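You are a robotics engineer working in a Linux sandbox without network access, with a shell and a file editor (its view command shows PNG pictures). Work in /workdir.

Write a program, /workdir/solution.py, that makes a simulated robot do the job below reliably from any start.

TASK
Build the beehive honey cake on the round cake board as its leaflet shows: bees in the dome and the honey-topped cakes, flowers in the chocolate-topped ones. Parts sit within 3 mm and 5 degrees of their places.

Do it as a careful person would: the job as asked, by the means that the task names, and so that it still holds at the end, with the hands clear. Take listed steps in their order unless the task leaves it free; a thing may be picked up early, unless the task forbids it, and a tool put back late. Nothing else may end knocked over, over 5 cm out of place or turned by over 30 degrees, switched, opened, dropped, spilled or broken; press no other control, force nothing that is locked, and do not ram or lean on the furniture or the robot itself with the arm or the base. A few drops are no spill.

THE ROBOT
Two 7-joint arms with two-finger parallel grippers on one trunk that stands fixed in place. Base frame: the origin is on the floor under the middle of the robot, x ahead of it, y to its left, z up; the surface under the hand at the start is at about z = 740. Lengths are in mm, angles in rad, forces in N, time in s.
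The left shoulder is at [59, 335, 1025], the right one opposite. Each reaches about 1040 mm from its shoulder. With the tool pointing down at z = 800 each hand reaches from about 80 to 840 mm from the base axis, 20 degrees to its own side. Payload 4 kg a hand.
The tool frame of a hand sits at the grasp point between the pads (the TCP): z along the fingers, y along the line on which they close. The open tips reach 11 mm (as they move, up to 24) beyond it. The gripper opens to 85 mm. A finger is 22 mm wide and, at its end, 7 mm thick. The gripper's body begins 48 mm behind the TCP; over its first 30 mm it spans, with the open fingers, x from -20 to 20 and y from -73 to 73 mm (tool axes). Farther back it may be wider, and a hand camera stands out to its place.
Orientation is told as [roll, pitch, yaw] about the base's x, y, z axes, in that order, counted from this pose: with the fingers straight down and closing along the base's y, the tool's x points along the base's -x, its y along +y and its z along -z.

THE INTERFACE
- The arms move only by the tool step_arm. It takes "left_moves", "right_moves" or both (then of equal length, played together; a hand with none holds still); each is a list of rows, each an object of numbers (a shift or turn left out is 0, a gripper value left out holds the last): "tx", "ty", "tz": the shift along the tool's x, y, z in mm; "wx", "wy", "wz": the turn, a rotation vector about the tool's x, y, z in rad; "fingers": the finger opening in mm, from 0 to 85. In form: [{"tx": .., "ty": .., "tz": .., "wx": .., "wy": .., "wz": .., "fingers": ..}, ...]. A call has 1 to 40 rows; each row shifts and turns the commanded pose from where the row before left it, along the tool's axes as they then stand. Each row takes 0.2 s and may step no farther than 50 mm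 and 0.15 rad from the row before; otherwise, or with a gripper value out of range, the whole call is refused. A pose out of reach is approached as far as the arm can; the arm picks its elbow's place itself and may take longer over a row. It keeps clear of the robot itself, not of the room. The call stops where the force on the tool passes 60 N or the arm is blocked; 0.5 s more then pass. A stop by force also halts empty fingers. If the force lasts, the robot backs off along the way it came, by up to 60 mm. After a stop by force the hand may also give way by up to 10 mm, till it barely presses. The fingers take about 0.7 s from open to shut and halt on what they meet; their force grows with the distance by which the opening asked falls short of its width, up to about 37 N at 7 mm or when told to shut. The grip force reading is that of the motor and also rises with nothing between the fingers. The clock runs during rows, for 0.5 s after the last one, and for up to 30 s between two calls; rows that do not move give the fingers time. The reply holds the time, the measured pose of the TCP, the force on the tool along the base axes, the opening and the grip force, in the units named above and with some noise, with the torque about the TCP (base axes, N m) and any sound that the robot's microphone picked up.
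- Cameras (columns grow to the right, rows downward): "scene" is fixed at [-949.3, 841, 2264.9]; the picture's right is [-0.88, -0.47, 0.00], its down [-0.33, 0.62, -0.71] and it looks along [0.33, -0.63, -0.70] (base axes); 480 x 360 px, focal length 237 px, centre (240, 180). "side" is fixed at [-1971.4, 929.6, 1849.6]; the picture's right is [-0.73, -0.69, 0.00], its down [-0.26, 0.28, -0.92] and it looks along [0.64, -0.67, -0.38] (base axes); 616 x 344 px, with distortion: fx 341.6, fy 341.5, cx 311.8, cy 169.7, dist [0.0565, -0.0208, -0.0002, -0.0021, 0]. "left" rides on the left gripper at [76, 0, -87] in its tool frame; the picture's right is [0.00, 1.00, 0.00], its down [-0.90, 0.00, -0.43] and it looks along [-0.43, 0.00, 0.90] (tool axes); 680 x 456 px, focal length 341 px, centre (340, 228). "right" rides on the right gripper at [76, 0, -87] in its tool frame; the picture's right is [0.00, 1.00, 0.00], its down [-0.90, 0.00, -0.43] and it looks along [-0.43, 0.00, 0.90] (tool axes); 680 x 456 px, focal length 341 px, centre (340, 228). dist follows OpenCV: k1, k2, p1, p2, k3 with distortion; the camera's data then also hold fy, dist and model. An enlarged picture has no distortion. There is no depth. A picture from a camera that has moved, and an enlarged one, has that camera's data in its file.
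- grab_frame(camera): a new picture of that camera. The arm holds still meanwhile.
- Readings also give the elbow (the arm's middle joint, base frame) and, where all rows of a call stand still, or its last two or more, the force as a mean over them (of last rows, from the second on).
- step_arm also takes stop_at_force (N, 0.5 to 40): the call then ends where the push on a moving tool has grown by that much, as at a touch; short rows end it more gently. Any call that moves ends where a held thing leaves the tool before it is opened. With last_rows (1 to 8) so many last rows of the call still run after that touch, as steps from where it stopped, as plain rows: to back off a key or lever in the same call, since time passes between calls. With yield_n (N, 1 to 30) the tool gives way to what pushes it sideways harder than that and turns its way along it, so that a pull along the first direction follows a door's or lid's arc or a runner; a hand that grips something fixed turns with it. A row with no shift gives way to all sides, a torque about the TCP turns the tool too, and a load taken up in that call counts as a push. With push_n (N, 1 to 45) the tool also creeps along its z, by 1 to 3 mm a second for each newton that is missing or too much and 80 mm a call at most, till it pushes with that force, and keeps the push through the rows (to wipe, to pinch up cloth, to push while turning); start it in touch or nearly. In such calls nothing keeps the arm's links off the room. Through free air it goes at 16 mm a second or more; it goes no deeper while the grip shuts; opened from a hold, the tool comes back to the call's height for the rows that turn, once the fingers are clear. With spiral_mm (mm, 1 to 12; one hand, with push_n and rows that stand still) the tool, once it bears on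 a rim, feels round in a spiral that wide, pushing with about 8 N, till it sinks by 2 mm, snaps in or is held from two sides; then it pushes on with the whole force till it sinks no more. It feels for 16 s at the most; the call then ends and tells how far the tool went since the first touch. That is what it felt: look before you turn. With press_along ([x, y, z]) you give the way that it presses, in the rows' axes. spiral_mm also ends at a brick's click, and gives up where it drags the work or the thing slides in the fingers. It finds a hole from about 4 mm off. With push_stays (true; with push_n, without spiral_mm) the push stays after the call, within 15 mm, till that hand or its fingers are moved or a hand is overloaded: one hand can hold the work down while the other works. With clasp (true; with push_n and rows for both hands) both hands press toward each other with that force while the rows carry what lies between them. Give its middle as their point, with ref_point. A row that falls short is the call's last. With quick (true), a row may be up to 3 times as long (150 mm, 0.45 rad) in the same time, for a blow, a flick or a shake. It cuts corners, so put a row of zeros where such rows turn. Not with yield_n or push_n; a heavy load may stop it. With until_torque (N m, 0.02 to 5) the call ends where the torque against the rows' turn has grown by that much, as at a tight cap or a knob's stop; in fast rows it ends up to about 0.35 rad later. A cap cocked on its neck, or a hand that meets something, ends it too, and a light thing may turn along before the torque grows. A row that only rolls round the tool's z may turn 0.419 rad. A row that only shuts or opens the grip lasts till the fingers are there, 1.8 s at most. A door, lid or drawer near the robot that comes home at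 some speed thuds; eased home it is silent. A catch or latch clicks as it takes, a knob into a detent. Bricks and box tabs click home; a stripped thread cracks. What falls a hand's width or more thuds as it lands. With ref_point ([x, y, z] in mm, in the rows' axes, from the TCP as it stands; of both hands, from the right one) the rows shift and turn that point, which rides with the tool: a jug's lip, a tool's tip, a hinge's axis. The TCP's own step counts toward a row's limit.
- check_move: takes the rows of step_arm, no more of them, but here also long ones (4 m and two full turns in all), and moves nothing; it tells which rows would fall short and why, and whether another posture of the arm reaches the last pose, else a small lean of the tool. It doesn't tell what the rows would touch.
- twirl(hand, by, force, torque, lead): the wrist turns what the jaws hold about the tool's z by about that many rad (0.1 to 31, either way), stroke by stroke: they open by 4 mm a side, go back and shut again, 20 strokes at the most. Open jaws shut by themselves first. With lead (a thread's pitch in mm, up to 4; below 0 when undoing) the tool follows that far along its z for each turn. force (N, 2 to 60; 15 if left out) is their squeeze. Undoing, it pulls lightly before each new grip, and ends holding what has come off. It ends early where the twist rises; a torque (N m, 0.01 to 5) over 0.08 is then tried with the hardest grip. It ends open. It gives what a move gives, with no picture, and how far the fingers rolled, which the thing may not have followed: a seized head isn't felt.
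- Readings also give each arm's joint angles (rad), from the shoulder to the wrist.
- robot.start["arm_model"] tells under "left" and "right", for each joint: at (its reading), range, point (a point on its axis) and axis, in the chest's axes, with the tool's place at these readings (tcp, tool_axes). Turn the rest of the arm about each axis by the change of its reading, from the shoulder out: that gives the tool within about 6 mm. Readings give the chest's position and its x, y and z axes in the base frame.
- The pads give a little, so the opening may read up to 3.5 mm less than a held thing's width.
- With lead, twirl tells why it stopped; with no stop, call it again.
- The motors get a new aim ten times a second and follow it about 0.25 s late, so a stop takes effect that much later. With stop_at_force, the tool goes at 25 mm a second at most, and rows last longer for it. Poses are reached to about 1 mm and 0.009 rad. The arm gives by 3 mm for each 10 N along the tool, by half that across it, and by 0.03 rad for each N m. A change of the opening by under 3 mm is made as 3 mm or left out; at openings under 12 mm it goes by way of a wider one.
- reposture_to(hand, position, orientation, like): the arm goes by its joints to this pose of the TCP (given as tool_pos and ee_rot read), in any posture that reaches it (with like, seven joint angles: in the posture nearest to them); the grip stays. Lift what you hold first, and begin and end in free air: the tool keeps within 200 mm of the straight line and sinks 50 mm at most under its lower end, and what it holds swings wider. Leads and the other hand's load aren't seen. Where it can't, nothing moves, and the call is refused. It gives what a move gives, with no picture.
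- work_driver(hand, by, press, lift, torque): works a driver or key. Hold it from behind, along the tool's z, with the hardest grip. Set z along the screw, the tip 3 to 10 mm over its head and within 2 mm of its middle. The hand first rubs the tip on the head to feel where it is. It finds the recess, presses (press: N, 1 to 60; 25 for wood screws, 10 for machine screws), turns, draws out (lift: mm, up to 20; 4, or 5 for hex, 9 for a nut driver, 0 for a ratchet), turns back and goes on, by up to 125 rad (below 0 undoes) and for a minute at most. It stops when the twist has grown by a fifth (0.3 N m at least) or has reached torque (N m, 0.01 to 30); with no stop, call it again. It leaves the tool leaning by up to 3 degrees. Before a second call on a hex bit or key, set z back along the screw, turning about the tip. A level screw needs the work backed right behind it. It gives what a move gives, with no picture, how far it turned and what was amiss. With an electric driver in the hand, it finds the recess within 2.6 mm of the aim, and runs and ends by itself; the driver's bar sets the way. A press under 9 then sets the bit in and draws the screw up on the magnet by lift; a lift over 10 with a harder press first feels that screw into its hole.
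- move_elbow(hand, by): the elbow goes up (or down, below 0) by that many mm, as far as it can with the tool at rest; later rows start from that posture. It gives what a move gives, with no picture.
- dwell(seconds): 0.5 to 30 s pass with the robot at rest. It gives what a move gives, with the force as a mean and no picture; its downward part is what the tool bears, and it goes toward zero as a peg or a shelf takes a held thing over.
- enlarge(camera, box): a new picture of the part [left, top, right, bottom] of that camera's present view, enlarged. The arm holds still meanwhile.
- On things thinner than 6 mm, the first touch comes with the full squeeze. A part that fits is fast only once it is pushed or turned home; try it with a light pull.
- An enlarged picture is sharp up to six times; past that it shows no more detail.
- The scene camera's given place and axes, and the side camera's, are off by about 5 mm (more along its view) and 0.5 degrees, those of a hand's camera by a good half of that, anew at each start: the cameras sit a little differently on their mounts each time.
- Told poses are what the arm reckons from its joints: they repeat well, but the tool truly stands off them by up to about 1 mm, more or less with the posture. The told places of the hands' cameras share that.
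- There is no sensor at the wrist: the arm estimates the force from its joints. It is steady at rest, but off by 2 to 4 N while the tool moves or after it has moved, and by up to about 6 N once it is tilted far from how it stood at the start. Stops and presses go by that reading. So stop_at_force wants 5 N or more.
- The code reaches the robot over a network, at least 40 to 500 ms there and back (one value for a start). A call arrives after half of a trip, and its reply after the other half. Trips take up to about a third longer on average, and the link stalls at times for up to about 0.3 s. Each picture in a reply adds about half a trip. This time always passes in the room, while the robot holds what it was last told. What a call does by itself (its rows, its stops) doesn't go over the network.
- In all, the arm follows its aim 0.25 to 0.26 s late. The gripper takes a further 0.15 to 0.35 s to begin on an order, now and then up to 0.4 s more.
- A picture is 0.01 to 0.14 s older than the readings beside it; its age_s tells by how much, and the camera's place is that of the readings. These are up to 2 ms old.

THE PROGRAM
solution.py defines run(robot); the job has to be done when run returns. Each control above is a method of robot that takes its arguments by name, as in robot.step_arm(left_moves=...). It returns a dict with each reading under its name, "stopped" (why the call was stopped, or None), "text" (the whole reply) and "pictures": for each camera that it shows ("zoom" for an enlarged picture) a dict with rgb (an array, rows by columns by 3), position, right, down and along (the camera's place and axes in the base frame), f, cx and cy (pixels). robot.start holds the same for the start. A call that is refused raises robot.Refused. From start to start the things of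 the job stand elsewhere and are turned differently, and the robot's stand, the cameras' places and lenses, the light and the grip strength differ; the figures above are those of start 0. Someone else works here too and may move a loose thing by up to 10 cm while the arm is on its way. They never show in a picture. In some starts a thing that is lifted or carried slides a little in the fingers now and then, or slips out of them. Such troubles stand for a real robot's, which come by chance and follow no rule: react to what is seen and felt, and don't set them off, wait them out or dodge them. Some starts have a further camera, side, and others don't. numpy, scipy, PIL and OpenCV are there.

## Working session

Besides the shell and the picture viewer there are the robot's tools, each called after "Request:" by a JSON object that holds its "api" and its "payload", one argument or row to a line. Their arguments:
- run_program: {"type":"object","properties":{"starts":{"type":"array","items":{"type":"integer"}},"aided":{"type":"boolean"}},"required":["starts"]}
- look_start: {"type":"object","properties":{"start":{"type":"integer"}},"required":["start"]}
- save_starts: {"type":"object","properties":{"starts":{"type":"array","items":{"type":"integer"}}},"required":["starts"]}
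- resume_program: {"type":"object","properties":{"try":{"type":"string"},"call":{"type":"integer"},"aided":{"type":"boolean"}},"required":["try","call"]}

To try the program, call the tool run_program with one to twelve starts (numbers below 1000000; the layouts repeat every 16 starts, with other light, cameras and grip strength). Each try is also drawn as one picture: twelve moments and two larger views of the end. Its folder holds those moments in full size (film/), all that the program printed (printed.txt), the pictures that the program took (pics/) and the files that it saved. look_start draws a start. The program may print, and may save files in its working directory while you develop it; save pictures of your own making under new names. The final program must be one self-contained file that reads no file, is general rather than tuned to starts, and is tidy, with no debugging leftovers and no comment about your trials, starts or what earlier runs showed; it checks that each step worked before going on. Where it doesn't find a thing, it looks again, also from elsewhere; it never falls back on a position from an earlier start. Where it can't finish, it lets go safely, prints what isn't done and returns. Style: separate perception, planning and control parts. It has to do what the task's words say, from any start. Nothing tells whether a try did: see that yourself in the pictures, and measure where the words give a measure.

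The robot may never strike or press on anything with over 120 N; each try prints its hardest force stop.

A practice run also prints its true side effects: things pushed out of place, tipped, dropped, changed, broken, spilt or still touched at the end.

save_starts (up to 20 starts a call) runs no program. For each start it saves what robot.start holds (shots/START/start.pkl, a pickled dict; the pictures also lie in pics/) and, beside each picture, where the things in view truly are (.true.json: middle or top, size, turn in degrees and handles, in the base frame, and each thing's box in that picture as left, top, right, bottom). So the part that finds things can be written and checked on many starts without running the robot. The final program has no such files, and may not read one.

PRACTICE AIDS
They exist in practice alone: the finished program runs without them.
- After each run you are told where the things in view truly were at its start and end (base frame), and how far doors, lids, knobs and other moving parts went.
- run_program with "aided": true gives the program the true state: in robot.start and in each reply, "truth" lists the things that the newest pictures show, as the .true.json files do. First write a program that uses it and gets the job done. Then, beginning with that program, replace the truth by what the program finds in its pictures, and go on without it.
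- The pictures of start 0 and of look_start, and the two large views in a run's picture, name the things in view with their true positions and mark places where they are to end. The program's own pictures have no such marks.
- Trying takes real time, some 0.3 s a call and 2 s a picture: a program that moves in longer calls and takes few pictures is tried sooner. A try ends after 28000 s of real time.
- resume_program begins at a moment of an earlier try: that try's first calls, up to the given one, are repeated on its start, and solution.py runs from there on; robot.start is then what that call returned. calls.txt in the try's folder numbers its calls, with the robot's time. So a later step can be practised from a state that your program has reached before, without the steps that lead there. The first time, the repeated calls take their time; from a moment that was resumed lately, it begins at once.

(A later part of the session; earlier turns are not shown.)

```bash
cd /workdir; cat src/20_vision.py src/25_detect.py
```

```text
# ======================================================================================
# Perception
# ======================================================================================

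PICTURE_SIZE = np.array([680, 456])
TONE_STEPS = np.array([14.0, 22.0, 0.045, 0.09, 14.0])   # the least step that counts as an edge

Fit = namedtuple("Fit", "pose quality seen squash", defaults=[0.0])
Matches = namedtuple("Matches", "points normals pixels weights seen")


def table_colour(rgb):
    """The colour of the grey table, which fills most of a wide picture."""
    colours = np.log(rgb[:rgb.shape[0] * 6 // 10:3, ::3].reshape(-1, 3) + 4.0)
    warmth = colours[:, 0] - colours[:, 2]
    grey = colours[abs(warmth - np.percentile(warmth, 20)) < 0.06]
    return np.exp(np.median(grey - grey[:, 1:2], axis=0) + np.median(grey[:, 1]))


def sample(image, pixels):
    pixels = np.float32(pixels)
    return cv2.remap(image, pixels[..., 0], pixels[..., 1], cv2.INTER_LINEAR,
                     borderMode=cv2.BORDER_REPLICATE)


class Camera:
    """A hand's camera: its pose on the tool, its lens and its colour cast."""

    def __init__(self, picture, tool):
        axes = Rotation.from_matrix(np.c_[picture["right"], picture["down"], picture["along"]])
        self.mount = inv(tool) @ frame(picture["position"], axes.as_matrix())
        self.focal, self.centre = picture["f"], np.array([picture["cx"], picture["cy"]])
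        grey = table_colour(picture["rgb"])
        self.cast = grey / grey[1]

    def box_around(self, tool, points, margin):
        """The part of the picture to enlarge so as to show these points and a margin (mm)."""
        local = apply(inv(tool @ self.mount), points)
        scale = self.focal / np.maximum(local[:, 2:], 1)
        low = np.clip(((local[:, :2] - margin) * scale + self.centre).min(0), 0, PICTURE_SIZE)
        high = np.clip(((local[:, :2] + margin) * scale + self.centre).max(0), 0, PICTURE_SIZE)
        half = PICTURE_SIZE / 2 * np.clip(((high - low) / PICTURE_SIZE).max(), 0.18, 1)
        middle = np.clip((low + high) / 2, half, PICTURE_SIZE - half)
        return [int(round(value)) for value in (*(middle - half), *(middle + half))]


class View:
    """A picture from a hand's camera, with its tones and the place it was taken from."""

    def __init__(self, picture, camera, tool, gap):
        self.camera, self.tool, self.gap, self.screens = camera, tool, gap, []
        self.focal, self.centre = picture["f"], np.array([picture["cx"], picture["cy"]]) - 0.5
        self.lens = np.array([[self.focal, 0, self.centre[0]], [0, self.focal, self.centre[1]], Z])
        rgb = np.ascontiguousarray(picture["rgb"])
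        if picture.get("dist") is not None:
            lens = self.lens.copy()
            lens[1, 1] = picture["fy"]
            rgb = cv2.undistort(rgb, lens, np.array(picture["dist"], float), None, self.lens)
        self.size = np.array(rgb.shape[1::-1])
        self.rgb = cv2.GaussianBlur(np.float32((rgb + 4.0) / camera.cast), (0, 0), 0.7)
        red, green, blue = cv2.split(self.rgb)
        redness, yellowness = np.log(red / green), np.log(green / blue)
        self.tones = cv2.merge([green, red - blue, np.clip(redness - yellowness, -0.25, 0.3),
                                np.clip(redness + yellowness, -0.1, 0.35)])
        self.clear = self._clear_of_gripper()
        plain = (abs(redness) + abs(yellowness) < 0.1) & (self.clear > 0)
        self.grey = np.median(green[plain][::7] if plain.any() else green)

    @property
    def pose(self):
        return self.tool @ self.camera.mount

    @property
    def eye(self):
        return self.pose[:3, 3]

    def _clear_of_gripper(self):
        mask = np.ones(self.size[::-1], np.uint8)
        for hull in finger_hulls(self.gap):
            self.blank(mask, apply(self.tool, hull))
        return cv2.erode(mask, np.ones((7, 7), np.uint8))

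    def blank(self, mask, points):
        cv2.fillConvexPoly(mask, cv2.convexHull(np.int32(self.project(points).round())), 0)

    def changed(self, **fields):
        view = copy.copy(self)
        vars(view).update(fields)
        return view

    def screened(self, subject, things):
        """This view, knowing that the other things may hide parts of the subject."""
        sight = unit(subject.position - self.eye)
        return self.changed(screens=[
            thing for thing in things if thing is not subject
            and norm(np.cross(thing.position - self.eye, sight))
            < thing.kind.shape.reach + subject.kind.shape.reach])

    def project(self, points):
        local = apply(inv(self.pose), points)
        return local[..., :2] / np.maximum(local[..., 2:], 1) * self.focal + self.centre

    def rays(self, pixels):
        flat = (np.asarray(pixels, float) - self.centre) / self.focal
        return unit(np.concatenate([flat, np.ones_like(flat[..., :1])], -1) @ self.pose[:3, :3].T)

    def at_height(self, points, z):
        """The points moved along their lines of sight to a height."""
        rays = points - self.eye
        return self.eye + rays * (z - self.eye[2]) / rays[..., 2:]

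    def pixel_size(self, points):
        return np.maximum((points - self.eye) @ self.pose[:3, 2], 1) / self.focal

    def shows(self, points):
        """Which points lie in the picture, and behind neither the gripper nor a screen."""
        pixels = self.project(points)
        inside = ((pixels > 3) & (pixels < self.size - 4)).all(-1)
        columns, rows = np.clip(pixels, 0, self.size - 1).astype(int).T
        between = abs(apply(inv(self.tool), points)[:, 1]) < self.gap / 2 - 1
        near = norm(points - self.tool[:3, 3], axis=1) < 55
        shown = inside & ((self.clear[rows, columns] > 0) | between & near)
        for thing in self.screens:
            back = inv(thing.pose)
            shown &= ~thing.kind.shape.hull.hides(apply(back, points), apply(back, self.eye))
        return shown

    def trace(self, shape, pose):
        """A shape's outline here: points, pixels, normals along which the tone falls, tones,
        and the share of the outline that is in view."""
        points, tangents, falling, tones = shape.outline(pose, self.eye)
        pixels, ahead, beside = self.project(
            np.stack([points, points + 0.1 * tangents, points + 0.1 * falling]))
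        normals = unit(ahead - pixels) @ np.array([[0, -1], [1, 0]])
        normals *= np.where(((beside - pixels) * normals).sum(1) < 0, -1, 1)[:, None]
        seen = self.shows(points)
        return points[seen], pixels[seen], normals[seen], tones[seen], np.r_[seen, 0].mean()


def match_edges(view, shape, pose, radius):
    """For each point of the outline, the edge in the picture within the radius (mm)."""
    points, pixels, normals, tones, seen = view.trace(shape, pose)
    if len(points) < 8:
        return None
    reach = max(radius / view.pixel_size(points).mean(), 1.5)
    step = max(0.5, reach / 12)
    span = max(2, round(1.2 / step))
    offsets = np.arange(-round(reach / step) - span, round(reach / step) + span + 1) * step
    lines = pixels[:, None] + offsets[:, None] * normals[:, None]
    sideways = (normals @ np.array([[0, -1], [1, 0]]))[:, None]
    toned, coloured = (sum(sample(image, lines + k * sideways) for k in (-1.3, 0, 1.3)) / 3
                       for image in (view.tones, view.rgb))
    falls = np.dstack([toned[:, :-2 * span] - toned[:, 2 * span:],
                       norm(coloured[:, :-2 * span] - coloured[:, 2 * span:], axis=2) / 1.5])
    rows = np.arange(len(points))
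    strength = falls[rows, :, tones] / TONE_STEPS[tones][:, None]
    before, middle, after = strength[:, :-2], strength[:, 1:-1], strength[:, 2:]
    offsets = offsets[span + 1:-span - 1]
    peaks = np.where((middle >= before) & (middle > after), np.maximum(middle, 0), 0)
    best = np.argmax(np.sqrt(peaks) * np.exp(-0.7 * (offsets / reach) ** 2), axis=1)
    before, middle, after = before[rows, best], middle[rows, best], after[rows, best]
    nudge = np.clip((after - before) / np.maximum(4 * middle - 2 * (before + after), 1e-6), -1, 1)
    found = pixels + (offsets[best] + nudge * step)[:, None] * normals
    return Matches(points, normals, found, np.clip(2 * peaks[rows, best] - 0.5, 0, 1), seen)


def misfit(view, points, matches):
    """How far (mm) each point lies from its matched edge."""
    apart = ((view.project(points) - matches.pixels) * matches.normals).sum(1)
    return apart * view.pixel_size(points)


def slack(shifts, turns, axes=np.eye(3)):
    """The stiffness of a guess that may be off by so much along and about the axes."""
    turned = np.kron(np.eye(2), axes)
    return turned / np.square([*shifts, *turns]) @ turned.T


def refine(views, shape, pose, stiffness, radii=(2.5, 1.5, 1.0, 0.7, 0.7)):
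    """Fits a pose to the edges in the views, tied to the guess with that stiffness.
    A pinched shape's squash is fitted too."""
    guess, squash, quality, seen = pose, shape.squash, 0.0, 0.0
    stiffness = block_diag(stiffness, 400 if squash else 1e12)
    for radius in radii:
        drawn, tool = shape.pressed(pose, squash), pose @ shape.pinch
        found = [(view, match_edges(view, shape, drawn, radius)) for view in views]
        found = [(view, matches, apply(inv(drawn), matches.points))
                 for view, matches in found if matches]
        if not found:
            return Fit(pose, 0.0, 0.0)
        for _ in range(3):
            drift = np.r_[pose[:3, 3] - guess[:3, 3], spin_vector(pose @ inv(guess)), 0]
            system, load, shares = stiffness, stiffness @ drift, []
            for view, matches, local in found:
                points = apply(drawn, local)
                errors, grain = misfit(view, points, matches), view.pixel_size(points)
                slant = ((view.project(points) - view.centre) * matches.normals).sum(1)
                pull = np.c_[matches.normals, -slant / view.focal] @ view.pose[:3, :3].T
                rates = np.c_[pull, np.cross(points - pose[:3, 3], pull),
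                              (pull @ tool[:3, 1]) * ((tool[:3, 3] - points) @ tool[:3, 1])]
                noise = 0.12 + 0.3 * grain
                trust = matches.weights / (1 + (errors / np.maximum(noise, radius / 4)) ** 2)
                weighted = rates.T * trust * 40 / len(points) / noise ** 2
                system, load = system + weighted @ rates, load + weighted @ errors
                shares.append(np.mean(matches.weights * (abs(errors) < 0.3 + 0.7 * grain)))
            change = -np.linalg.solve(system, load)
            pose = frame(pose[:3, 3] + change[:3], spin(change[3:6]) @ pose[:3, :3])
            squash = np.clip(squash + change[6], 0, 0.2)
            drawn = shape.pressed(pose, squash)
        quality, seen = np.mean(shares), max(matches.seen for _, matches, _ in found)
    return Fit(pose, quality, seen, squash)


def sweep(view, shape, poses, radius):
    """Slides each pose's outline over the picture, up to the radius (mm) each way.
    Gives (score, pose, pixel shift) for each, the best first."""
    grain = float(view.pixel_size(poses[0][:3, 3]))
    shrink = min(1.0, grain / max(0.6, radius / 14))
    small = cv2.resize(view.tones / np.float32(TONE_STEPS[:ANY]), None, fx=shrink, fy=shrink,
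                       interpolation=cv2.INTER_AREA)
    small = cv2.GaussianBlur(small, (0, 0), 0.8)
    slopes = np.stack(np.gradient(small, axis=(1, 0)), -1)
    slopes /= norm(slopes, axis=-1, keepdims=True) + 0.25
    steps = np.arange(-int(radius / grain * shrink), int(radius / grain * shrink) + 1)
    shifts = np.array(list(itertools.product(steps, steps)))
    results = []
    for pose in poses:
        _, pixels, normals, tones, seen = view.trace(shape, shape.pressed(pose, shape.squash))
        if len(pixels) < 8:
            continue
        cells = np.int32((pixels + 0.5) * shrink) + shifts[:, None]
        cells = np.clip(cells, 0, np.array(small.shape[1::-1]) - 1)
        first, second = (-(slopes[cells[..., 1], cells[..., 0], np.where(tones == ANY, tone, tones)]
                           * normals).sum(-1) for tone in (BRIGHT, ORANGE))
        agreement = np.where(tones == ANY, np.maximum(abs(first), abs(second)), first)
        scores = agreement.mean(1) * min(1, 0.6 + seen)
        results.append((scores.max(), pose, shifts[scores.argmax()] / shrink))
    return sorted(results, key=lambda result: -result[0])


def locate(view, shape, poses, radius, stiffness, keep=2, plane=Z):
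    """The best fit of a shape near one of the poses, which may be off by the radius within
    the plane that has the given normal."""
    fits = [Fit(poses[0], 0.0, 0.0)]
    for _, pose, shift in sweep(view, shape, poses, radius)[:keep]:
        ray = view.rays(view.project(pose[:3, 3]) + shift)
        origin = view.eye + ray * ((pose[:3, 3] - view.eye) @ plane) / (ray @ plane)
        fits.append(refine([view], shape, frame(origin, pose[:3, :3]), stiffness))
    return max(fits, key=lambda fit: fit.quality)


def calibrate(camera, views):
    """Corrects the camera's pose on the tool from views of its own pads. Gives the fit."""
    views = [view.changed(tool=np.eye(4), clear=np.ones_like(view.clear)) for view in views]
    pads = pad_shape(views[0].gap)
    loose = slack((5, 5, 5), (0.003,) * 3)
    rough = [refine(views, pads, locate(view, pads, [np.eye(4)], 8, loose).pose, loose,
                    radii=(4, 3, 2, 1)) for view in views]
    fit = max((refine(views, pads, guess.pose, slack((5, 5, 5), (0.03,) * 3),
                      radii=(1.2, 0.8, 0.5, 0.4)) for guess in rough), key=lambda fit: fit.quality)
    camera.mount = inv(fit.pose) @ camera.mount
    return fit


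LIKELY, SURE, EXACT = 0.48, 0.7, 0.85        # grades of a fit's quality
CELL = 12.0


def resting(kind):
    """The stiffness of a guess at a thing that rests on a known surface."""
    tilt = 0.06 if kind.tip else 0.003
    return slack((5, 5, 0.5), (tilt, tilt, 0.3 if kind.shows_yaw else 1e-3))


def unbound(kind, pose):
    """The stiffness of a guess at a thing that may lean on anything."""
    return slack((8, 8, 8), (0.3, 0.3, 0.3 if kind.shows_yaw else 1e-3), pose[:3, :3])


def settled(kind, pose, z):
    """A measured pose made to rest at that height, and level if a cake's, where it nearly does."""
    if abs(pose[2, 3] - z) > 2 or not kind.tip and tilt_of(pose) > 2 * DEGREE:
        return pose
    return frame((*pose[:2, 3], z), pose[:3, :3] if kind.tip else spin(yaw_of(pose) * Z))


def overlap(first, second):
    """Whether two things would take up the same room."""
    return any(one.kind.shape.distance(one.pose, other.hull.mean(0)) < 2
               for one, other in ((first, second), (second, first)))


def overhead(view, tone, z, grain):
    """One tone of the view laid out on a level grid: its origin, the tone and what is seen."""
    size = int(2.6 * (view.eye[2] - z) / grain)
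    origin = np.array([*(view.eye[:2] - size * grain / 2), z])
    to_picture = view.lens @ view.pose[:3, :3].T @ np.c_[grain * X, grain * Y, origin - view.eye]
    blur = max(0.3, 0.6 * grain * view.focal / (view.eye[2] - z))
    laid, seen = (cv2.warpPerspective(image, to_picture, (size, size),
                                      flags=cv2.WARP_INVERSE_MAP | cv2.INTER_LINEAR)
                  for image in (cv2.GaussianBlur(view.tones[..., tone], (0, 0), blur), view.clear))
    return origin, laid / TONE_STEPS[tone], cv2.erode(seen, np.ones((5, 5), np.uint8))


def spot(view, kind, floor):
    """Where the view shows something like the kind's cue: (score, level pose on the floor)."""
    grain, cue = np.clip(kind.radius / 16, 2, 5), kind.cue
    origin, tone, seen = overhead(view, cue.tone, floor + cue.centre[2], grain)
    slopes = np.dstack(np.gradient(np.float32(tone), axis=(1, 0)))
    slopes *= (seen / (np.hypot(slopes[..., 0], slopes[..., 1]) + 0.2))[..., None]
    points, tangents, falling, _ = cue.outline(1e4 * Z)
    normals = np.cross(tangents, Z)
    normals *= np.sign((normals * falling).sum(1, keepdims=True)) / len(points)
    half = int(norm(points[:, :2], axis=1).max() / grain) + 2
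    yaws, scores = around(90)[:45] if kind is RACK else [0.0], []
    for yaw in yaws:
        stencil, turn = np.zeros((2 * half + 1, 2 * half + 1, 2), np.float32), spin(yaw * Z).T[:, :2]
        columns, rows = (points @ turn / grain + half).round().astype(int).T
        np.add.at(stencil, (rows, columns), -normals @ turn)
        scores.append(sum(cv2.filter2D(slopes[..., i], -1, stencil[..., i]) for i in (0, 1)))
    score, best = np.max(scores, axis=0), np.argmax(scores, axis=0)
    peaks = (score > 0.25) & (score == cv2.dilate(score, np.ones((half + 3,) * 2)))
    return [(score[row, column], level((*(origin[:2] + grain * np.array([column, row])), floor),
                                       yaws[best[row, column]]))
            for row, column in np.argwhere(peaks)]


def coloured_like(view, kind, place):
    """Whether the inside of the kind's cue at this place has the colour of its kind."""
    if kind in (BOARD, RACK):
        return True
    radii = np.linspace(kind.bore + 2, 0.8 * kind.radius, 4)
    inside = apply(place, lathe(*((radius, kind.cue.centre[2]) for radius in radii), sides=16))
    red, green, blue = np.log(sample(view.rgb, view.project(inside)[None])[0] / view.grey).T
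    if kind is FLOWER:
        return np.mean((red - green > 0.08) & (green - blue < 0.06)) > 0.2
    if kind is BEE:
        return np.mean((red - green < 0.25) & (green - blue > 0.2)) > 0.2
    if kind is CHOCOLATE:
        return np.mean((red - green > 0.08) & (red - blue < 0.75) & (red < 0.25)) > 0.5
    if kind in LAYERS:
        return np.mean((red - green < 0.2) & (abs(red - blue - 0.17) < 0.33) & (green > -0.2)) > 0.7
    return np.mean((red - green > 0.1) & (green - blue > 0.2) & (red > -0.1)) > 0.6


def fit_cue(view, views, kind, place, known):
    """Fits a kind's shape where one view shows its cue, then to the nearest views."""
    middle, poses = apply(place, kind.cue.centre), [place @ rest for rest in kind.rests]
    if kind.tip:
        poses = [frame(view.at_height(middle, pose[2, 3]), pose[:3, :3]) for pose in poses]
    guess = Thing(kind, poses[0])
    fit = locate(view.screened(guess, known), kind.shape, poses, 4 + kind.radius / 12,
                 resting(kind), keep=3 if kind.tip else 1)
    if fit.quality < LIKELY - 0.1 or fit.seen < 0.5:
        return fit._replace(quality=0.0)
    views = (other.screened(guess, known) for other in
             sorted(views, key=lambda other: norm(other.eye - middle) / other.focal))
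    views = list(itertools.islice(
        (other for other in views if other.trace(kind.shape, fit.pose)[4] > 0.5), 4))
    fit = refine(views or [view], kind.shape, fit.pose, resting(kind), radii=(3, 2, 1.5))
    z = min((pose[2, 3] for pose in poses), key=lambda z: abs(z - fit.pose[2, 3]))
    return fit._replace(pose=settled(kind, fit.pose, z))


def detect(views, kinds, known=(), floor=TABLE):
    """The things of these kinds that rest on the floor, besides the known ones, and no more of
    a kind than the kit has."""
    rated, sure = [], list(known)

    def fits_among(thing, things):
        return (sum(other.kind is thing.kind for other in things) < thing.kind.count
                and not any(overlap(thing, other) for other in things))

    for kind in kinds:
        cues = [(score, place, view) for view in views for score, place in spot(view, kind, floor)]
        tried = []
        for _, place, view in sorted(cues, key=lambda cue: -cue[0]):
            if (len(tried) < 3 * kind.count + 4 and coloured_like(view, kind, place)
                    and sum(norm(place[:3, 3] - other) < 15 for other in tried) < 2
                    and fits_among(Thing(kind, place @ kind.rests[0]), sure)):
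                tried.append(place[:3, 3])
                fit = fit_cue(view, views, kind, place, sure)
                rated.append((fit.quality, Thing(kind, fit.pose)))
                if fit.quality > SURE and fits_among(rated[-1][1], sure):
                    sure.append(rated[-1][1])
    found = []
    for quality, thing in sorted(rated, key=lambda entry: -entry[0] - entry[1].kind.radius / 400):
        if quality > LIKELY and fits_among(thing, [*known, *found]):
            found.append(thing)
    return found


def stereo_points(first, second, things):
    """Points on whatever two views, a short step to the picture's right apart, show besides
    the known things."""
    if apply(inv(first.pose), second.eye)[0] < 0:
        first, second = second, first
    right = unit(second.eye - first.eye)
    down = unit(np.cross(first.pose[:3, 2], right))
    axes, span = np.c_[right, down, np.cross(right, down)], 128
    lens = first.lens + span * np.outer(X, Z)
    layers = []
    for view in (first, second):
        open_part = view.clear.copy()
        for thing in things:
            if (view.pixel_size(thing.hull) * view.focal > 20).all():
                view.blank(open_part, thing.hull)
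        to_picture = view.lens @ view.pose[:3, :3].T @ axes @ inv(lens)
        grey = np.uint8(np.clip(110 * view.rgb[..., 1] / view.grey, 0, 255))
        layers.append([cv2.warpPerspective(image, to_picture, tuple(view.size + (span, 0)),
                                           flags=cv2.WARP_INVERSE_MAP | cv2.INTER_LINEAR)
                       for image in (grey, cv2.erode(open_part, np.ones((13, 13), np.uint8),
                                                     borderValue=0))])
    (left_grey, left_open), (right_grey, right_open) = layers
    matcher = cv2.StereoSGBM_create(0, span, 7, P1=400, P2=2400, disp12MaxDiff=1,
                                    uniquenessRatio=15, speckleWindowSize=150, speckleRange=1)
    disparity = matcher.compute(left_grey, right_grey) / 16
    edgy = abs(cv2.Sobel(cv2.blur(left_grey, (3, 3)), cv2.CV_32F, 1, 0)) > 40
    rows, columns = np.nonzero(edgy & (left_open > 0) & (disparity > 8))
    shifts = disparity[rows, columns]
    matches = (columns - shifts).round().astype(int)
    alike = abs(left_grey[rows, columns].astype(int) - right_grey[rows, matches]) < 25
    rays = np.c_[columns, rows, np.ones(len(rows))] @ (axes @ inv(lens)).T
    points = first.eye + rays * (first.focal * norm(second.eye - first.eye) / shifts)[:, None]
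    points = points[alike & (right_open[rows, matches] > 0) & (points[:, 2] > TABLE + CELL / 2)]
    for thing in things:
        points = points[thing.kind.shape.distance(thing.pose, points) > 14]
    return points


def pillars(points):
    """The tops of upright pillars, one to a cell of the table, that cover well-attested points."""
    cells, counts = np.unique(np.floor((points - TABLE * Z) / CELL + 0.5), axis=0, return_counts=True)
    cells = cells[(counts >= 6) & (cells[:, 2] >= 1)][::-1]
    tops = cells[np.unique(cells[:, :2], axis=0, return_index=True)[1]]
    return tops * CELL + TABLE * Z
```

```bash
cd /workdir; cat src/27_track.py src/30_arm_model.py src/32_world.py
```

```text
def leeway(thing):
    """The stiffness of a guess at a known thing, by what it rests on."""
    if not thing.in_hole:
        is_level = thing.kind.tip or tilt_of(thing.pose) < 2 * DEGREE
        return resting(thing.kind) if is_level else unbound(thing.kind, thing.pose)
    at_mouth = np.eye(6)
    at_mouth[:3, 3:] = np.cross(np.eye(3), thing.base.top - thing.position).T
    return at_mouth.T @ slack((0.7, 0.7, 0.5), (0.015, 0.015, 0.3)) @ at_mouth


def any_lie(view, kind, point):
    """The best fit of a thing whose middle is near the point, however it leans."""
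    spacing, most = (0.5, 2.2) if kind.tip else (0.2, 0.7)
    spins = around(round(12 / kind.folds)) / kind.folds if kind.shows_yaw else [0]
    turns = [spin(tilt * way) @ spin(yaw * Z) for tilt in np.arange(0, most, spacing)
             for way in heading(around(max(1, round(TAU * np.sin(tilt) / spacing)))) for yaw in spins]
    poses = [frame(point - turn @ kind.middle, turn) for turn in turns]
    return locate(view, kind.shape, poses, 8 + kind.radius / 3, slack((8,) * 3, (0.3,) * 3), keep=8)


def track(view, thing, things, earlier=()):
    """Fits a thing near where it is believed to be, in this view and any earlier ones that
    agree with it. Gives None if it isn't there."""
    kind, view, guess = thing.kind, view.screened(thing, things), thing.pose

    def readings():
        """Fits with their shape and stiffness, from the likeliest story to the least likely."""
        shape, tied, free = kind.shape, leeway(thing), unbound(kind, guess)
        yield refine([view], shape, guess, tied), shape, tied
        if thing.pinch is not None and not kind.tip:
            shape = shape.pinched(thing.pinch, 0.03)
        yield locate(view, shape, [guess], 10, tied), shape, tied
        if kind in (BOARD, RACK, DOME):
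            return
        if kind.shows_yaw:
            turned = [frame(thing.position, spin(yaw * Z) @ guess[:3, :3])
                      for yaw in around(24)[:24 // kind.folds + 1]]
            yield locate(view, shape, turned, 8, tied, keep=3), shape, tied
        yield refine([view], shape, guess, free, (6, 4, 3, 2, 1.5, 1, 0.7)), shape, free
        if fit.quality < SURE:
            yield any_lie(view, kind, apply(guess, kind.middle)), kind.shape, free
        if kind is BEE:
            rolled = [fit.pose @ frame(rotation=spin(roll * X)) for roll in around(24)]
            yield locate(view, shape, rolled, 3, free, keep=4), shape, free

    fit = None
    for reading in readings():
        if not fit or reading[0].quality > fit.quality + 0.06:
            fit, shape, stiffness = reading
        if fit.quality > EXACT:
            break
    if fit.quality < (LIKELY if kind is BOARD else LIKELY + 0.1) or fit.seen < 0.15:
        return None
    if earlier:
        joint = refine([view, *earlier], shape, fit.pose, stiffness, radii=(1.5, 1.2, 0.8, 0.7))
        fit = joint if joint.quality > fit.quality - 0.12 else fit
    return fit._replace(pose=settled(kind, fit.pose, guess[2, 3]))


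def sightings(view, thing, others):
    """Poses at which the view may show a lost thing: on the table or on something near."""
    kind, below = thing.kind, [other for other in others if other.kind.radius > 15 and
                               flat_distance(other.position, thing.position) < other.kind.radius + 60]
    for floor in sorted({TABLE, *(round(other.top[2]) for other in below if kind is not BOARD)}):
        bases = [other for other in below if round(other.top[2]) == floor]
        for found in detect([view], [kind], [other for other in others if other.top[2] > floor + 8
                                             or other.kind is kind], floor):
            if not bases or any(flat_distance(base.position, found.position) < base.kind.radius
                                for base in bases):
                yield found.pose if kind.shows_yaw else level(found.position, yaw_of(thing.pose))
    for cake in below:
        if kind.tip and cake.kind in (HONEY, CHOCOLATE, DOME) and all(
                other.base is not cake for other in others):
            fit = track(view, Thing(kind, level(cake.top + kind.seat * Z), cake), others)
            if fit:
                yield fit.pose


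def track_held(view, kind, held):
    """The fit, in the tool frame, of a part last held at that pose; None if it isn't seen."""
    shape, pose = kind.shape.pinched(inv(held), 0.0 if kind.tip else 0.08), view.tool @ held
    stiffness = slack((1.5, 0.3, 0.7), (0.02, 0.06, 0.03), view.tool[:3, :3])
    if not kind.shows_yaw:
        stiffness = stiffness + slack((1e3,) * 3, (1e3, 1e3, 1e-3), pose[:3, :3])
    fit = refine([view], shape, pose, stiffness, (3, 2.5, 1.5, 1.0, 0.7, 0.7))
    if fit.quality < EXACT:
        pivot = view.tool @ frame(held[:3, 3] if kind.tip else (fingertip(view.gap) - 5) * Z)
        slid = [shifted(pivot @ frame(rotation=spin(turn * Y)) @ inv(pivot) @ pose, -sink * Z)
                for sink in (0, 3, 6) for turn in np.arange(-5, 6) * (0.25 if kind.tip else 0.1)]
        other = locate(view, shape, slid, 8, stiffness / 9, keep=4)
        fit = other if other.quality > fit.quality + 0.1 else fit
    return fit._replace(pose=inv(view.tool) @ fit.pose) if fit.quality > LIKELY else None


def doorway_darkness(view, ring):
    """For each degree round a ring, how much duller its side is there than to either side of
    it, as at the doorway; NaN where the view doesn't show that."""
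    ways = heading(around(360))
    side = ring.position + 59 * ways + np.linspace(6, 11, 6)[:, None, None] * Z
    orange = sample(view.tones, view.project(side))[..., ORANGE].mean(0) / view.grey
    shown = ((unit(view.eye - side[3]) * ways).sum(1) > 0.17) & view.shows(side[3])
    orange = np.where(shown, orange, np.nan)
    before, door, after = (np.mean([np.roll(orange, -step) for step in range(*span)], axis=0)
                           for span in ((-15, -8), (-8, 9), (9, 16)))
    return ((before + after) / 2 - door) / (np.maximum(before, after) + 0.05)


# ======================================================================================
# Planning
# ======================================================================================


class Linkage:
    """An arm's joints and links, from the robot's own model of them."""

    home = np.array([-0.65, 0.12, 0, 1.72, 0, 1.3, 0])   # at rest to the side, the elbow up

    def __init__(self, model, chest):
        self.zero, self.limits = np.array(model["at"]), np.array(model["range"])
        self.points, self.axes = apply(chest, model["point"]), unit(model["axis"]) @ chest[:3, :3].T
        self.tool = chest @ frame(model["tcp"], np.array(model["tool_axes"]).T)
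        self.shoulder = self.points[1]
        chain = np.vstack([self.points[[1, 3, 5]], self.tool[:3, 3]])
        self.upper, self.fore, self.hand = norm(np.diff(chain, axis=0), axis=1)

    def forward(self, joints):
        """The tool's pose at these joint angles, and the Jacobian (m and rad)."""
        moved, axes, points = np.eye(4), [], []
        for axis, point, angle in zip(self.axes, self.points, joints - self.zero):
            axes.append(moved[:3, :3] @ axis)
            points.append(apply(moved, point))
            turn = spin(angle * axis)
            moved = moved @ frame(point - turn @ point, turn)
        tool = moved @ self.tool
        return tool, np.c_[np.cross(axes, tool[:3, 3] - points) / 1000, axes].T

    def follow(self, joints, poses, margin):
        """The joint angles after the tool has passed these poses, or None if a joint would
        come nearer to its limit than the margin."""
        margin = min(margin, self.play(joints) - 0.05)
        for pose in poses:
            before = joints
            for _ in range(2):
                tool, rates = self.forward(joints)
                error = np.r_[(pose[:3, 3] - tool[:3, 3]) / 1000, spin_vector(pose @ inv(tool))]
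                joints = joints + rates.T @ np.linalg.solve(rates @ rates.T + 1e-5 * np.eye(6), error)
            if self.play(joints) < margin or norm(joints - before) > 1:
                return None
        return joints

    def play(self, joints):
        """How far the joints are from their limits, and the elbow and the wrist from straight."""
        return min(*(joints - self.limits[:, 0]), *(self.limits[:, 1] - joints),
                   joints[3] - 0.1, joints[5] - 0.05)

    def strain(self, tools):
        """How awkward these tool poses are with the elbow up: 0 at ease, infinite out of reach."""
        span = tools[..., :3, 3] - self.hand * tools[..., :3, 2] - self.shoulder
        length, along = norm(span, axis=-1, keepdims=True), unit(span)
        foot = (self.upper ** 2 - self.fore ** 2 + length ** 2) / (2 * length)
        up = unit(Z - along * along[..., 2:])
        forearm = unit(span - foot * along - up * np.sqrt(np.maximum(self.upper ** 2 - foot ** 2, 0)))
        x, y, z = np.einsum("...i,...ij->j...", forearm, tools[..., :3, :3])
        hinges = (unit(np.cross(forearm, tools[..., :3, 2])) * np.cross(up, along)).sum(-1)
        stretch = length[..., 0] / (self.upper + self.fore)
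        terms = [(stretch, (0.4, 0.5, 0.9, 0.96, 0.982), (1.5, 0, 0, 0.5, 1.5)),
                 (np.arctan2(np.hypot(x, y), z), (0.3, 0.7, 1.6, 1.85), (1.5, 0, 0, 1.5)),
                 (abs(np.arctan2(y, x)), (0, 2.0, 2.7), (0, 0.2, 1.5)),
                 (hinges, (-0.7, 0, 1.01), (1, 0, 0)),
                 (span[..., 0], (130, 200, 1000), (1, 0, 0))]
        return sum(np.interp(*term, left=np.inf, right=np.inf) for term in terms)


def placed(poses, balls):
    """Balls given in a moving frame, at these poses of it."""
    poses = np.asarray(poses)
    centres = balls[..., :3] @ poses[..., :3, :3].swapaxes(-1, -2) + poses[..., None, :3, 3]
    return np.concatenate([centres, np.broadcast_to(balls[..., 3:], centres[..., :1].shape)], -1)


def headroom(balls):
    """How high over the table each set of balls is."""
    return (balls[..., 2] - balls[..., 3]).min(-1) - TABLE


class World:
    """What stands on the table: the things of the kit, and pillars round everything else."""

    AMPLE = 30.0             # more room than this is not told apart

    def __init__(self):
        self.things = []
        self.set_clutter([])

    def set_clutter(self, tops):
        cells = [(x, y, z) for x, y, top in tops for z in np.arange(top, TABLE - CELL / 2, -CELL)]
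        self.clutter = cKDTree(np.reshape(cells, (-1, 3)))

    def all_of(self, kind):
        return [thing for thing in self.things if thing.kind is kind]

    def resting_on(self, base):
        return [thing for thing in self.things if thing.base is base]

    def besides(self, thing):
        return [other for other in self.things if other is not thing]

    def under(self, thing):
        """The highest thing that lies beneath this one's middle; None for the table."""
        middle = apply(thing.pose, thing.kind.middle)
        below = [other for other in self.besides(thing)
                 if other.top[2] < middle[2] and not self.bears(thing, other)
                 and other.kind.shape.distance(other.pose, (*middle[:2], other.top[2] - 10)) < 0]
        return max(below, key=lambda other: other.top[2], default=None)

    def bears(self, base, thing):
        return thing.base is not None and (thing.base is base or self.bears(base, thing.base))

    def taking_up(self, part, site):
        """The other things that lie where the part is to go."""
        return [thing for thing in self.resting_on(site.base) if thing is not part
                and flat_distance(thing.position, site.poses[0][:3, 3])
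                < thing.kind.radius + part.kind.radius + 4]

    def loose_near(self, part):
        """The parts on the table that may be in a hand's way to this one, the nearest first."""
        apart = {other: flat_distance(other.position, part.position) - other.kind.radius
                 for other in self.besides(part) if other.kind not in (BOARD, RACK) and not other.base}
        return sorted((other for other in apart if apart[other] < 90 + part.kind.radius), key=apart.get)

    def forget(self, thing):
        for load in self.resting_on(thing):
            self.forget(load)
        self.things.remove(thing)

    def correct(self, thing, pose):
        """Takes a new measurement of a thing; what it carries goes along."""
        for load in self.resting_on(thing):
            self.correct(load, pose @ inv(thing.pose) @ load.pose)
        thing.pose = pose

    def room(self, balls, without=()):
        """The least room that each set of balls has; the table doesn't count."""
        if balls.size > 200_000:
            return np.concatenate([self.room(half, without) for half in np.array_split(balls, 2)])
        points, radii = balls[..., :3].reshape(-1, 3), balls[..., 3].ravel()
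        apart = self.clutter.query(points, distance_upper_bound=radii.max(initial=0) + 40)[0]
        apart -= 0.6 * CELL
        for thing in self.things:
            if thing not in without:
                low, high, pad = thing.hull.min(0), thing.hull.max(0), radii[:, None] + self.AMPLE
                near = ((points > low - pad) & (points < high + pad)).all(1)
                apart[near] = np.minimum(apart[near],
                                         thing.kind.shape.distance(thing.pose, points[near]))
        return np.minimum(apart - radii, self.AMPLE).reshape(balls.shape[:-1]).min(-1)

    def room_around(self, part):
        return self.room(np.r_[part.position, 20][None], [part])

    def free_spots(self, part, count):
        """Roomy points of the table, well apart, as near as may be to where both arms reach."""
        points = corners(range(380, 701, 20), range(-400, 461, 20), (TABLE,))
        room = self.room(np.c_[points + 10 * Z, np.full(len(points), part.kind.radius + 25)][:, None],
                         [part])
        spots = []
        for index in np.argsort(flat_distance(points, (520, 0)) - 15 * room):
            if room[index] > 0 and all(norm(points[index] - spot) > 140 for spot in spots):
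                spots.append(points[index])
        return spots[:count]


def ways(start, goal, stride=35.0):
    """Paths from one tool pose to another that go up, across and down; low ones come first."""
    middle = (start[:3, 3] + goal[:3, 3]) / 2
    detours = itertools.product((0, 35, 70, 110, 160, 220, 290), (0, 120, 240))
    for rise, back in sorted(detours, key=lambda detour: detour[0] + detour[1] / 2):
        cruise = min(start[2, 3], goal[2, 3]) + rise
        first, last = (shifted(pose, max(0, cruise - pose[2, 3]) * Z) for pose in (start, goal))
        via = np.r_[middle[0] - back, middle[1], (first[2, 3] + last[2, 3]) / 2]
        up = glide(start, first, stride) + [first] if cruise > start[2, 3] else []
        down = [last] + glide(last, goal, stride) if cruise > goal[2, 3] else []
        for across in sorted((glide(first, last, stride, turns, via) for turns in (0, 1, -1)),
                             key=len)[:2]:
            yield up + across + down


def route(world, linkage, joints, start, goal, balls, without=(), margin=0.05):
    """A free path that the arm can follow, and the joint angles at its end; or None."""
    ends = placed([start, goal], balls)
    at_ends = np.minimum(world.room(ends, without), headroom(ends)) - 2
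    for path in ways(start, goal):
        swept = placed(path, balls)
        away = flat_distance(swept[:, None, 0], ends[:, 0])
        needed = np.minimum(20, (at_ends + 0.2 * away).min(1))
        if (np.minimum(world.room(swept, without), headroom(swept)) >= needed).all():
            end = linkage.follow(joints, path, margin)
            if end is not None:
                return path, end
    return None


def viewpoints(world, arm, target, eyes):
    """Tool poses that show the target from one of the eyes, as (cost, pose); the best first."""
    forward = unit((target - arm.linkage.shoulder) * (1, 1, 0))
    turns = [spin(lean * np.cross(forward, Z)) @ spin(yaw * Z) @ POINTING_DOWN
             for lean in (-0.2, 0, 0.3, 0.6, 0.85) for yaw in around(16)]
    tools = np.array([frame(eye - turn @ arm.camera.mount[:3, 3], turn)
                      for eye in eyes for turn in turns])
    right, down, along = (inv(tools @ arm.camera.mount) @ np.r_[target, 1]).T[:3]
    aside = np.maximum(abs(right) / 0.7, abs(down + 0.25 * along) / 0.25) / np.maximum(along, 1)
    balls = placed(tools, hand_balls(FULL_GAP))
    free = (aside < 1) & (np.minimum(world.room(balls), headroom(balls)) > 22)
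    costs = np.where(free, arm.linkage.strain(tools) + aside, np.inf)
    costs += np.repeat(np.arange(len(eyes)), len(turns)) * 0.3
    return [(costs[index], tools[index]) for index in np.argsort(costs)[:6] if costs[index] < np.inf]
```

```bash
cd /workdir; cat src/34_steps.py src/40_control.py
```

```text
LEANS = np.array([0, 15, 26, 35, 42, 48, 55, 62]) * DEGREE
FINGER_PLAY = 4.0            # room between an open finger and the part
PAD_LIFT = 1.4               # least height of the pads over what the part rests on
HOVER = 50.0                 # height from which the hand comes straight down
STEP_COST = 3.0              # what one more transfer counts for against awkwardness

Pinch = namedtuple("Pinch", "centre axis width spread cost")
Grasp = namedtuple("Grasp", "tool width cost")
Step = namedtuple("Step", "arm grasp site pose cost")


@dataclass(eq=False)
class Site:
    """Poses in which a part can rest at one spot, measured from the anchor. A topper may be
    let go that high over its seat, to slide down its hole."""
    poses: list
    base: Thing = None
    anchor: Thing = None
    drop: float = 0.0
    cost: float = 0.0

    @property
    def floor(self):
        return TABLE if self.base is None else self.base.top[2]


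def hole_site(kind, cake, yaws, cost=0.0):
    poses = [level(cake.top + kind.seat * Z, yaw) for yaw in yaws]
    return Site(poses, cake, cake, kind.tip - kind.seat - 6 if cake.kind is not DOME else 2, cost)


def goal_site(place, board):
    yaws = yaw_of(board.pose) + place.kind.yaws
    if place.kind.tip:
        return hole_site(place.kind, place.below.part, yaws)
    return Site([level(apply(board.pose, place.point), yaw) for yaw in yaws],
                place.below.part if place.below else board, board)


def holder_sites(world, part):
    """The holes of the placed cakes in which a topper can stand to be taken anew."""
    own = HONEY if part.kind is BEE else CHOCOLATE
    return [hole_site(part.kind, cake, around(24), 2.0 * (cake.kind is not own))
            for cake in world.all_of(HONEY) + world.all_of(CHOCOLATE)
            if part.kind.tip and cake.base and set(world.resting_on(cake)) <= {part}]


def table_sites(world, part):
    """Free spots where a part can be laid down, turned, to be taken anew."""
    stable = [rest for rest in part.kind.rests if not part.kind.tip or rest[2, 2] < 0.8]
    rest = max(stable, key=lambda rest: rest[2, :3] @ part.pose[2, :3])
    return [Site([level(spot, yaw) @ rest for yaw in around(16)])
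            for spot in world.free_spots(part, 3)]


def pinches(kind, pose):
    """The level lines along which the fingers can close on a part."""
    sideways = pose[:3, 0] if abs(pose[2, 2]) > 0.8 else np.cross(Z, pose[:3, 2])
    first, waist = np.arctan2(sideways[1], sideways[0]), apply(pose, kind.waist * Z)
    if kind.tip:
        cloud = apply(pose, kind.shape.cloud)
        for axis in heading(first + around(20)[:10]):
            along = cloud @ axis
            near, far = (cloud[abs(along - end) < 0.3].mean(0) for end in (min(along), max(along)))
            spread, width = norm(np.cross(far - near, axis)) / 2, np.ptp(along)
            yield Pinch((near + far) / 2, axis, width, spread,
                        0.4 * spread + 0.25 * flat_distance((near + far) / 2, pose[:3, 3]))
    elif 2 * kind.radius > FULL_GAP:
        inner = np.sqrt(kind.bore ** 2 - 11 ** 2)
        for axis in heading(first + around(24)):
            if kind is not DOORWAY or axis @ pose[:3, 1] > -0.9:
                yield Pinch(waist + (kind.radius + inner) / 2 * axis, axis, kind.radius - inner, 0, 0)
    else:
        for axis in heading(first + kind.yaws[:len(kind.yaws) // 2]):
            yield Pinch(waist, axis, 2 * kind.radius, 0, 0)


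def grasps_of(kind, pose, floor):
    """Ways to hold a part that rests so: the tool's pose in the part's frame, for each pinch
    and each lean of the tool about the closing line."""
    back, by_wall = inv(pose), 2 * kind.radius > FULL_GAP
    for pinch in pinches(kind, pose):
        bite = min(kind.bite, pinch.centre[2] - floor - PAD_LIFT - 0.1)
        for axis, lean in itertools.product((pinch.axis, -pinch.axis), np.r_[LEANS, -LEANS[1:]]):
            if lean and pinch.spread > 3.5 or by_wall and abs(lean) > 0.8:
                continue
            turn = spin(lean * axis) @ np.c_[np.cross(Z, axis), axis, -Z]
            sine, cosine = abs(np.sin(lean)), np.cos(lean)
            depth = max(bite / (sine + cosine), (bite - 11 * sine) / cosine)
            if lean:
                offsets = [(np.sign(-turn[2, 0]) * (11 - (bite - depth * cosine) / sine), 0)]
            else:
                offsets = [(share * (9.5 - pinch.spread), abs(share))
                           for share in ((0, -0.5, 0.5, -1, 1) if kind.tip else (0,))]
            for offset, cost in offsets:
                point = pinch.centre - turn @ (offset, 0, fingertip(pinch.width) - depth)
                yield Grasp(back @ frame(point, turn), pinch.width,
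                            pinch.cost + cost + abs(lean) * (3 if by_wall else 1))


def efforts(world, arms, part, site, grasps):
    """The costs of taking the part from a site and of putting it there, by arm, pose and grasp."""
    widths = np.array([grasp.width for grasp in grasps])
    tools = np.array(site.poses)[:, None] @ np.array([grasp.tool for grasp in grasps])
    drops = np.maximum(site.floor + PAD_LIFT - pad_bottom(tools, widths), 0)
    tools[..., 2, 3] += drops
    hovering = tools.copy()
    hovering[..., 2, 3] += HOVER
    costs = np.array([arm.linkage.strain(tools) + arm.linkage.strain(hovering) for arm in arms]) / 2
    costs[:, (drops > site.drop + 0.6) | (tools[..., 2, 2] > -0.4)] = np.inf
    tried = np.nonzero(np.isfinite(costs).any(0))
    gaps, which = np.unique(np.minimum(widths + 2 * FINGER_PLAY, FULL_GAP).round(), return_inverse=True)
    pads, bodies = (placed(tools[tried], np.array([balls(gap) for gap in gaps])[which[tried[1]]])
                    for balls in (pad_balls, body_balls))
    room = np.min([world.room(pads, [part, site.base]), world.room(bodies, [part]) - 2,
                   headroom(bodies) - 2], axis=0)
    sight = unit(tools[tried][:, :3, :3] @ (-76, 0, 107))
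    costs[:, tried[0], tried[1]] += (np.interp(room, (0.3, 2, 5, 10, 20), (5, 3, 1.2, 0.3, 0), np.inf)
                                     + np.interp(-sight[:, 2], (0, 0.2, 0.7), (3, 0.8, 0)))
    return np.where(drops > 0.6, np.inf, costs), costs + 0.12 * drops + site.cost


def ranked_steps(world, arms, part, goals, stops, grip=None):
    """The next transfer of a part that is to reach one of the goal sites, perhaps by way of the
    stops, in the order of the whole chain's cost. The grip is (arm, grasp) if it is held."""
    kind, sites = part.kind, [*goals, *stops]
    grasps = [grip[1]] if grip else list(grasps_of(kind, part.pose, part.floor))
    if grip:
        opening = np.array([[0 if arm is grip[0] else np.inf] for arm in arms])
    else:
        opening = efforts(world, arms, part, Site([part.pose], part.base), grasps)[0][:, 0]
    possible = np.isfinite(opening).any(0)
    grasps, opening = list(itertools.compress(grasps, possible)), opening[:, possible]
    if not grasps:
        return []
    for site in {tuple(site.poses[0][2, :3].round(1)): site for site in stops}.values():
        grasps += grasps_of(kind, site.poses[0], site.floor)
    takes, puts = (np.concatenate(costs, axis=1) for costs in
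                   zip(*(efforts(world, arms, part, site, grasps) for site in sites)))
    puts += [grasp.cost for grasp in grasps]
    targets = [(site, pose) for site in sites for pose in site.poses]
    remaining = np.array([0 if site in goals else np.inf for site, _ in targets])
    for _ in range(3):
        onward = (puts + remaining[:, None]).min(1, keepdims=True)
        remaining = np.minimum(remaining, STEP_COST + (takes + onward).min((0, 2)))
    totals = opening[:, None] + (puts + remaining[:, None])[..., :opening.shape[1]]
    best = zip(*np.unravel_index(np.argsort(totals, axis=None)[:400], totals.shape))
    return [Step(arms[a], grasps[g], *targets[t], totals[a, t, g])
            for a, t, g in best if totals[a, t, g] < np.inf]


def laden_balls(kind, grasp):
    """Balls that cover the hand and the part in it."""
    load = apply(inv(grasp.tool), kind.shape.hull.vertices)
    return np.vstack([hand_balls(grasp.width), np.c_[load, np.ones(len(load))]])


def letting_go(site, pose, grasp):
    """The tool's pose when it lets a part go over that pose, with the pads clear of the floor."""
    tool = pose @ grasp.tool
    return shifted(tool, max(0.5, site.floor + PAD_LIFT - pad_bottom(tool, grasp.width)) * Z)


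def workable(world, part, step, held):
    """Whether the arm's joints can go through the whole transfer."""
    arm, grasp, joints, start = step.arm, step.grasp, step.arm.joints, step.arm.aim
    legs = [(part.pose @ grasp.tool, hand_balls(grasp.width + 2 * FINGER_PLAY)),
            (letting_go(step.site, step.pose, grasp), laden_balls(part.kind, grasp))]
    for tool, balls in legs[held:]:
        hover = shifted(tool, HOVER * Z)
        found = route(world, arm.linkage, joints, start, hover, balls, [part], 0.05 if held else 0.12)
        if not found or arm.linkage.follow(found[1], glide(hover, tool, 20), 0.05) is None:
            return False
        joints, start = found[1], hover
    return True


def plan_step(world, arms, part, goals, grip=None, made=(), failed=()):
    """The best workable transfer toward the goals, or None. Stops are only weighed if going
    straight is awkward. Further stops after those made, and grasps like those that failed,
    come last."""
    def cost(step):
        alike = sum(norm(spin_vector(inv(other.grasp.tool) @ step.grasp.tool)) < 0.3 for other in failed)
        return step.cost + 1.5 * alike + len(made) * (step.site not in goals) + 0.4 * step.arm.at_home

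    holders, best = holder_sites(world, part), None
    for stops, enough in (([], 1), (holders, 2), (holders + table_sites(world, part), 0)):
        steps = sorted(ranked_steps(world, arms, part, goals, stops, grip), key=cost)
        best = next((step for step in steps[:12] + steps[12::12] if (not best or cost(step) < cost(best))
                     and workable(world, part, step, grip is not None)), best)
        if best and cost(best) < enough * (STEP_COST + 1):
            break
    return best


def misplacement(place, board):
    """How far (mm) and by what angle a place's part is off it; a topper, off its cake's hole."""
    kind, part = place.kind, place.part
    local = inv(board.pose) @ part.pose
    twist = wrap(yaw_of(local), TAU / kind.folds) if kind.folds else 0.0
    wanted = apply(goal_site(place, board).poses[0], kind.middle)
    return norm(apply(part.pose, kind.middle) - wanted), np.hypot(tilt_of(local), twist)


# ======================================================================================
# Control
# ======================================================================================

TOUCH = 7.0                  # force at which a careful move stops
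LEAST_GRIP = 1.2             # grip force below which nothing is safely held
FINGER_STEP = 3.05           # the least change of the opening that the fingers make


class Mishap(Exception):
    """Something did not go as planned; the job looks again and plans anew."""


class Lost(Mishap):
    """A thing isn't where it was believed to be, and is marked to be searched for."""

    def __init__(self, thing):
        super().__init__(f"the {thing.kind.name} isn't where it was")
        thing.lost = True


class Arm:
    """One arm with its gripper and camera. Both arms share one dict of the latest readings."""

    def __init__(self, robot, side, readings):
        self.robot, self.side, self.readings = robot, side, readings
        chest = frame(readings["chest position"], np.array(readings["chest axes"]).T)
        self.linkage = Linkage(readings["arm_model"][side], chest)
        self.home = self.linkage.forward(self.linkage.home)[0]
        self.aim = self.pose
        self.camera = Camera(robot.grab_frame(camera=side)["pictures"][side], self.pose)

    def read(self, name):
        return np.array(self.readings[f"{self.side}_{name}"], float)

    @property
    def pose(self):
        turn = Rotation.from_euler("xyz", self.read("ee_rot")).as_matrix()
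        return frame(self.read("tool_pos"), turn @ POINTING_DOWN)

    @property
    def joints(self):
        return self.read("joint angles")

    @property
    def gap(self):
        return float(self.read("finger_gap"))

    @property
    def grip_force(self):
        return float(self.read("grip_force"))

    @property
    def at_home(self):
        return norm(self.aim[:3, 3] - self.home[:3, 3]) < 20

    def call(self, control, **arguments):
        try:
            reply = getattr(self.robot, control)(**arguments)
        except self.robot.Refused as refusal:
            self.aim = self.pose
            raise Mishap(f"a move was refused: {refusal}") from refusal
        self.readings.update(reply)
        if reply["stopped"] or "commanded pose is now" in reply["text"]:
            self.aim = self.pose
            raise Mishap(reply["stopped"] or "the arm fell short")

    def follow(self, poses, gap=None, **options):
        """Moves through the poses, one a row, and lets the arm come to rest. Rows are relative,
        so the aim is then drawn half way to where the arm is; the next move makes up for that."""
        rows = []
        for pose in poses:
            step, self.aim = inv(self.aim) @ pose, pose
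            rows.append(dict(zip(("tx", "ty", "tz", "wx", "wy", "wz"),
                                 map(float, (*step[:3, 3], *spin_vector(step))))))
        rows += [{}, {}]
        if gap is not None:
            rows[0]["fingers"] = float(min(gap, FULL_GAP))
        for first in range(0, len(rows), 40):
            self.call("step_arm", **{f"{self.side}_moves": rows[first:first + 40]}, **options)
        self.aim = shifted(self.aim, self.offset(self.aim) / 2)

    def offset(self, goal):
        """How the fingertips stand off their place at that pose."""
        return apply(self.pose, fingertip(0) * Z) - apply(goal, fingertip(0) * Z)

    def move(self, goal, stride=12.0):
        self.follow(glide(self.aim, goal, stride))

    def align(self, goal, within):
        """Creeps up to a pose nearby until the fingertips are that close to it sideways."""
        for _ in range(3):
            if (norm(self.offset(goal)[:2]) > within or abs(self.offset(goal)[2]) > 2
                    or norm(spin_vector(inv(goal) @ self.aim)) > 0.01):
                self.move(goal)

    def lower_to(self, z):
        """Goes straight down, the last stretch slowly, and stops at any touch."""
        goal = shifted(self.aim, (z - self.aim[2, 3]) * Z)
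        near = shifted(goal, min(6, self.aim[2, 3] - z) * Z)
        self.follow(glide(self.aim, near, 3.5) + glide(near, goal, 2.1), stop_at_force=TOUCH)

    def rise(self, height):
        near = shifted(self.aim, 8 * Z)
        self.follow(glide(self.aim, near, 4.1) + glide(near, shifted(self.aim, height * Z), 15))

    def set_gap(self, *gaps):
        rows = [{"fingers": float(min(gap, FULL_GAP))} for gap in gaps]
        self.call("step_arm", **{f"{self.side}_moves": rows})

    def grip(self, gap):
        """Closes to that opening in short steps, and by one more if the grip is slack.
        Tells whether something is held."""
        self.set_gap(*(gap + FINGER_STEP * np.arange(2, -1, -1)))
        if self.grip_force < LEAST_GRIP:
            self.set_gap(gap - FINGER_STEP)
        return self.grip_force > LEAST_GRIP

    def go_home(self):
        """Goes by the joints to the resting posture; the hand has to be in free air."""
        if abs(self.joints - self.linkage.home).max() > 0.3 or not self.at_home:
            angles = Rotation.from_matrix(self.home[:3, :3] @ POINTING_DOWN).as_euler("xyz")
            self.call("reposture_to", hand=self.side, position=self.home[:3, 3].tolist(),
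                      orientation=angles.tolist(), like=self.linkage.home.tolist())
            self.aim = self.home

    def look(self, points=None, margin=12.0):
        """A new view: the whole picture, or the part that shows these points."""
        if points is None:
            picture = self.robot.grab_frame(camera=self.side)["pictures"][self.side]
        else:
            box = self.camera.box_around(self.pose, points, margin)
            picture = self.robot.enlarge(camera=self.side, box=box)["pictures"]["zoom"]
        return View(picture, self.camera, self.pose, self.gap)

    def look_at_pads(self):
        return [self.look(apply(self.pose, pad.vertices), 5) for pad in pad_shape(self.gap).pieces]
```

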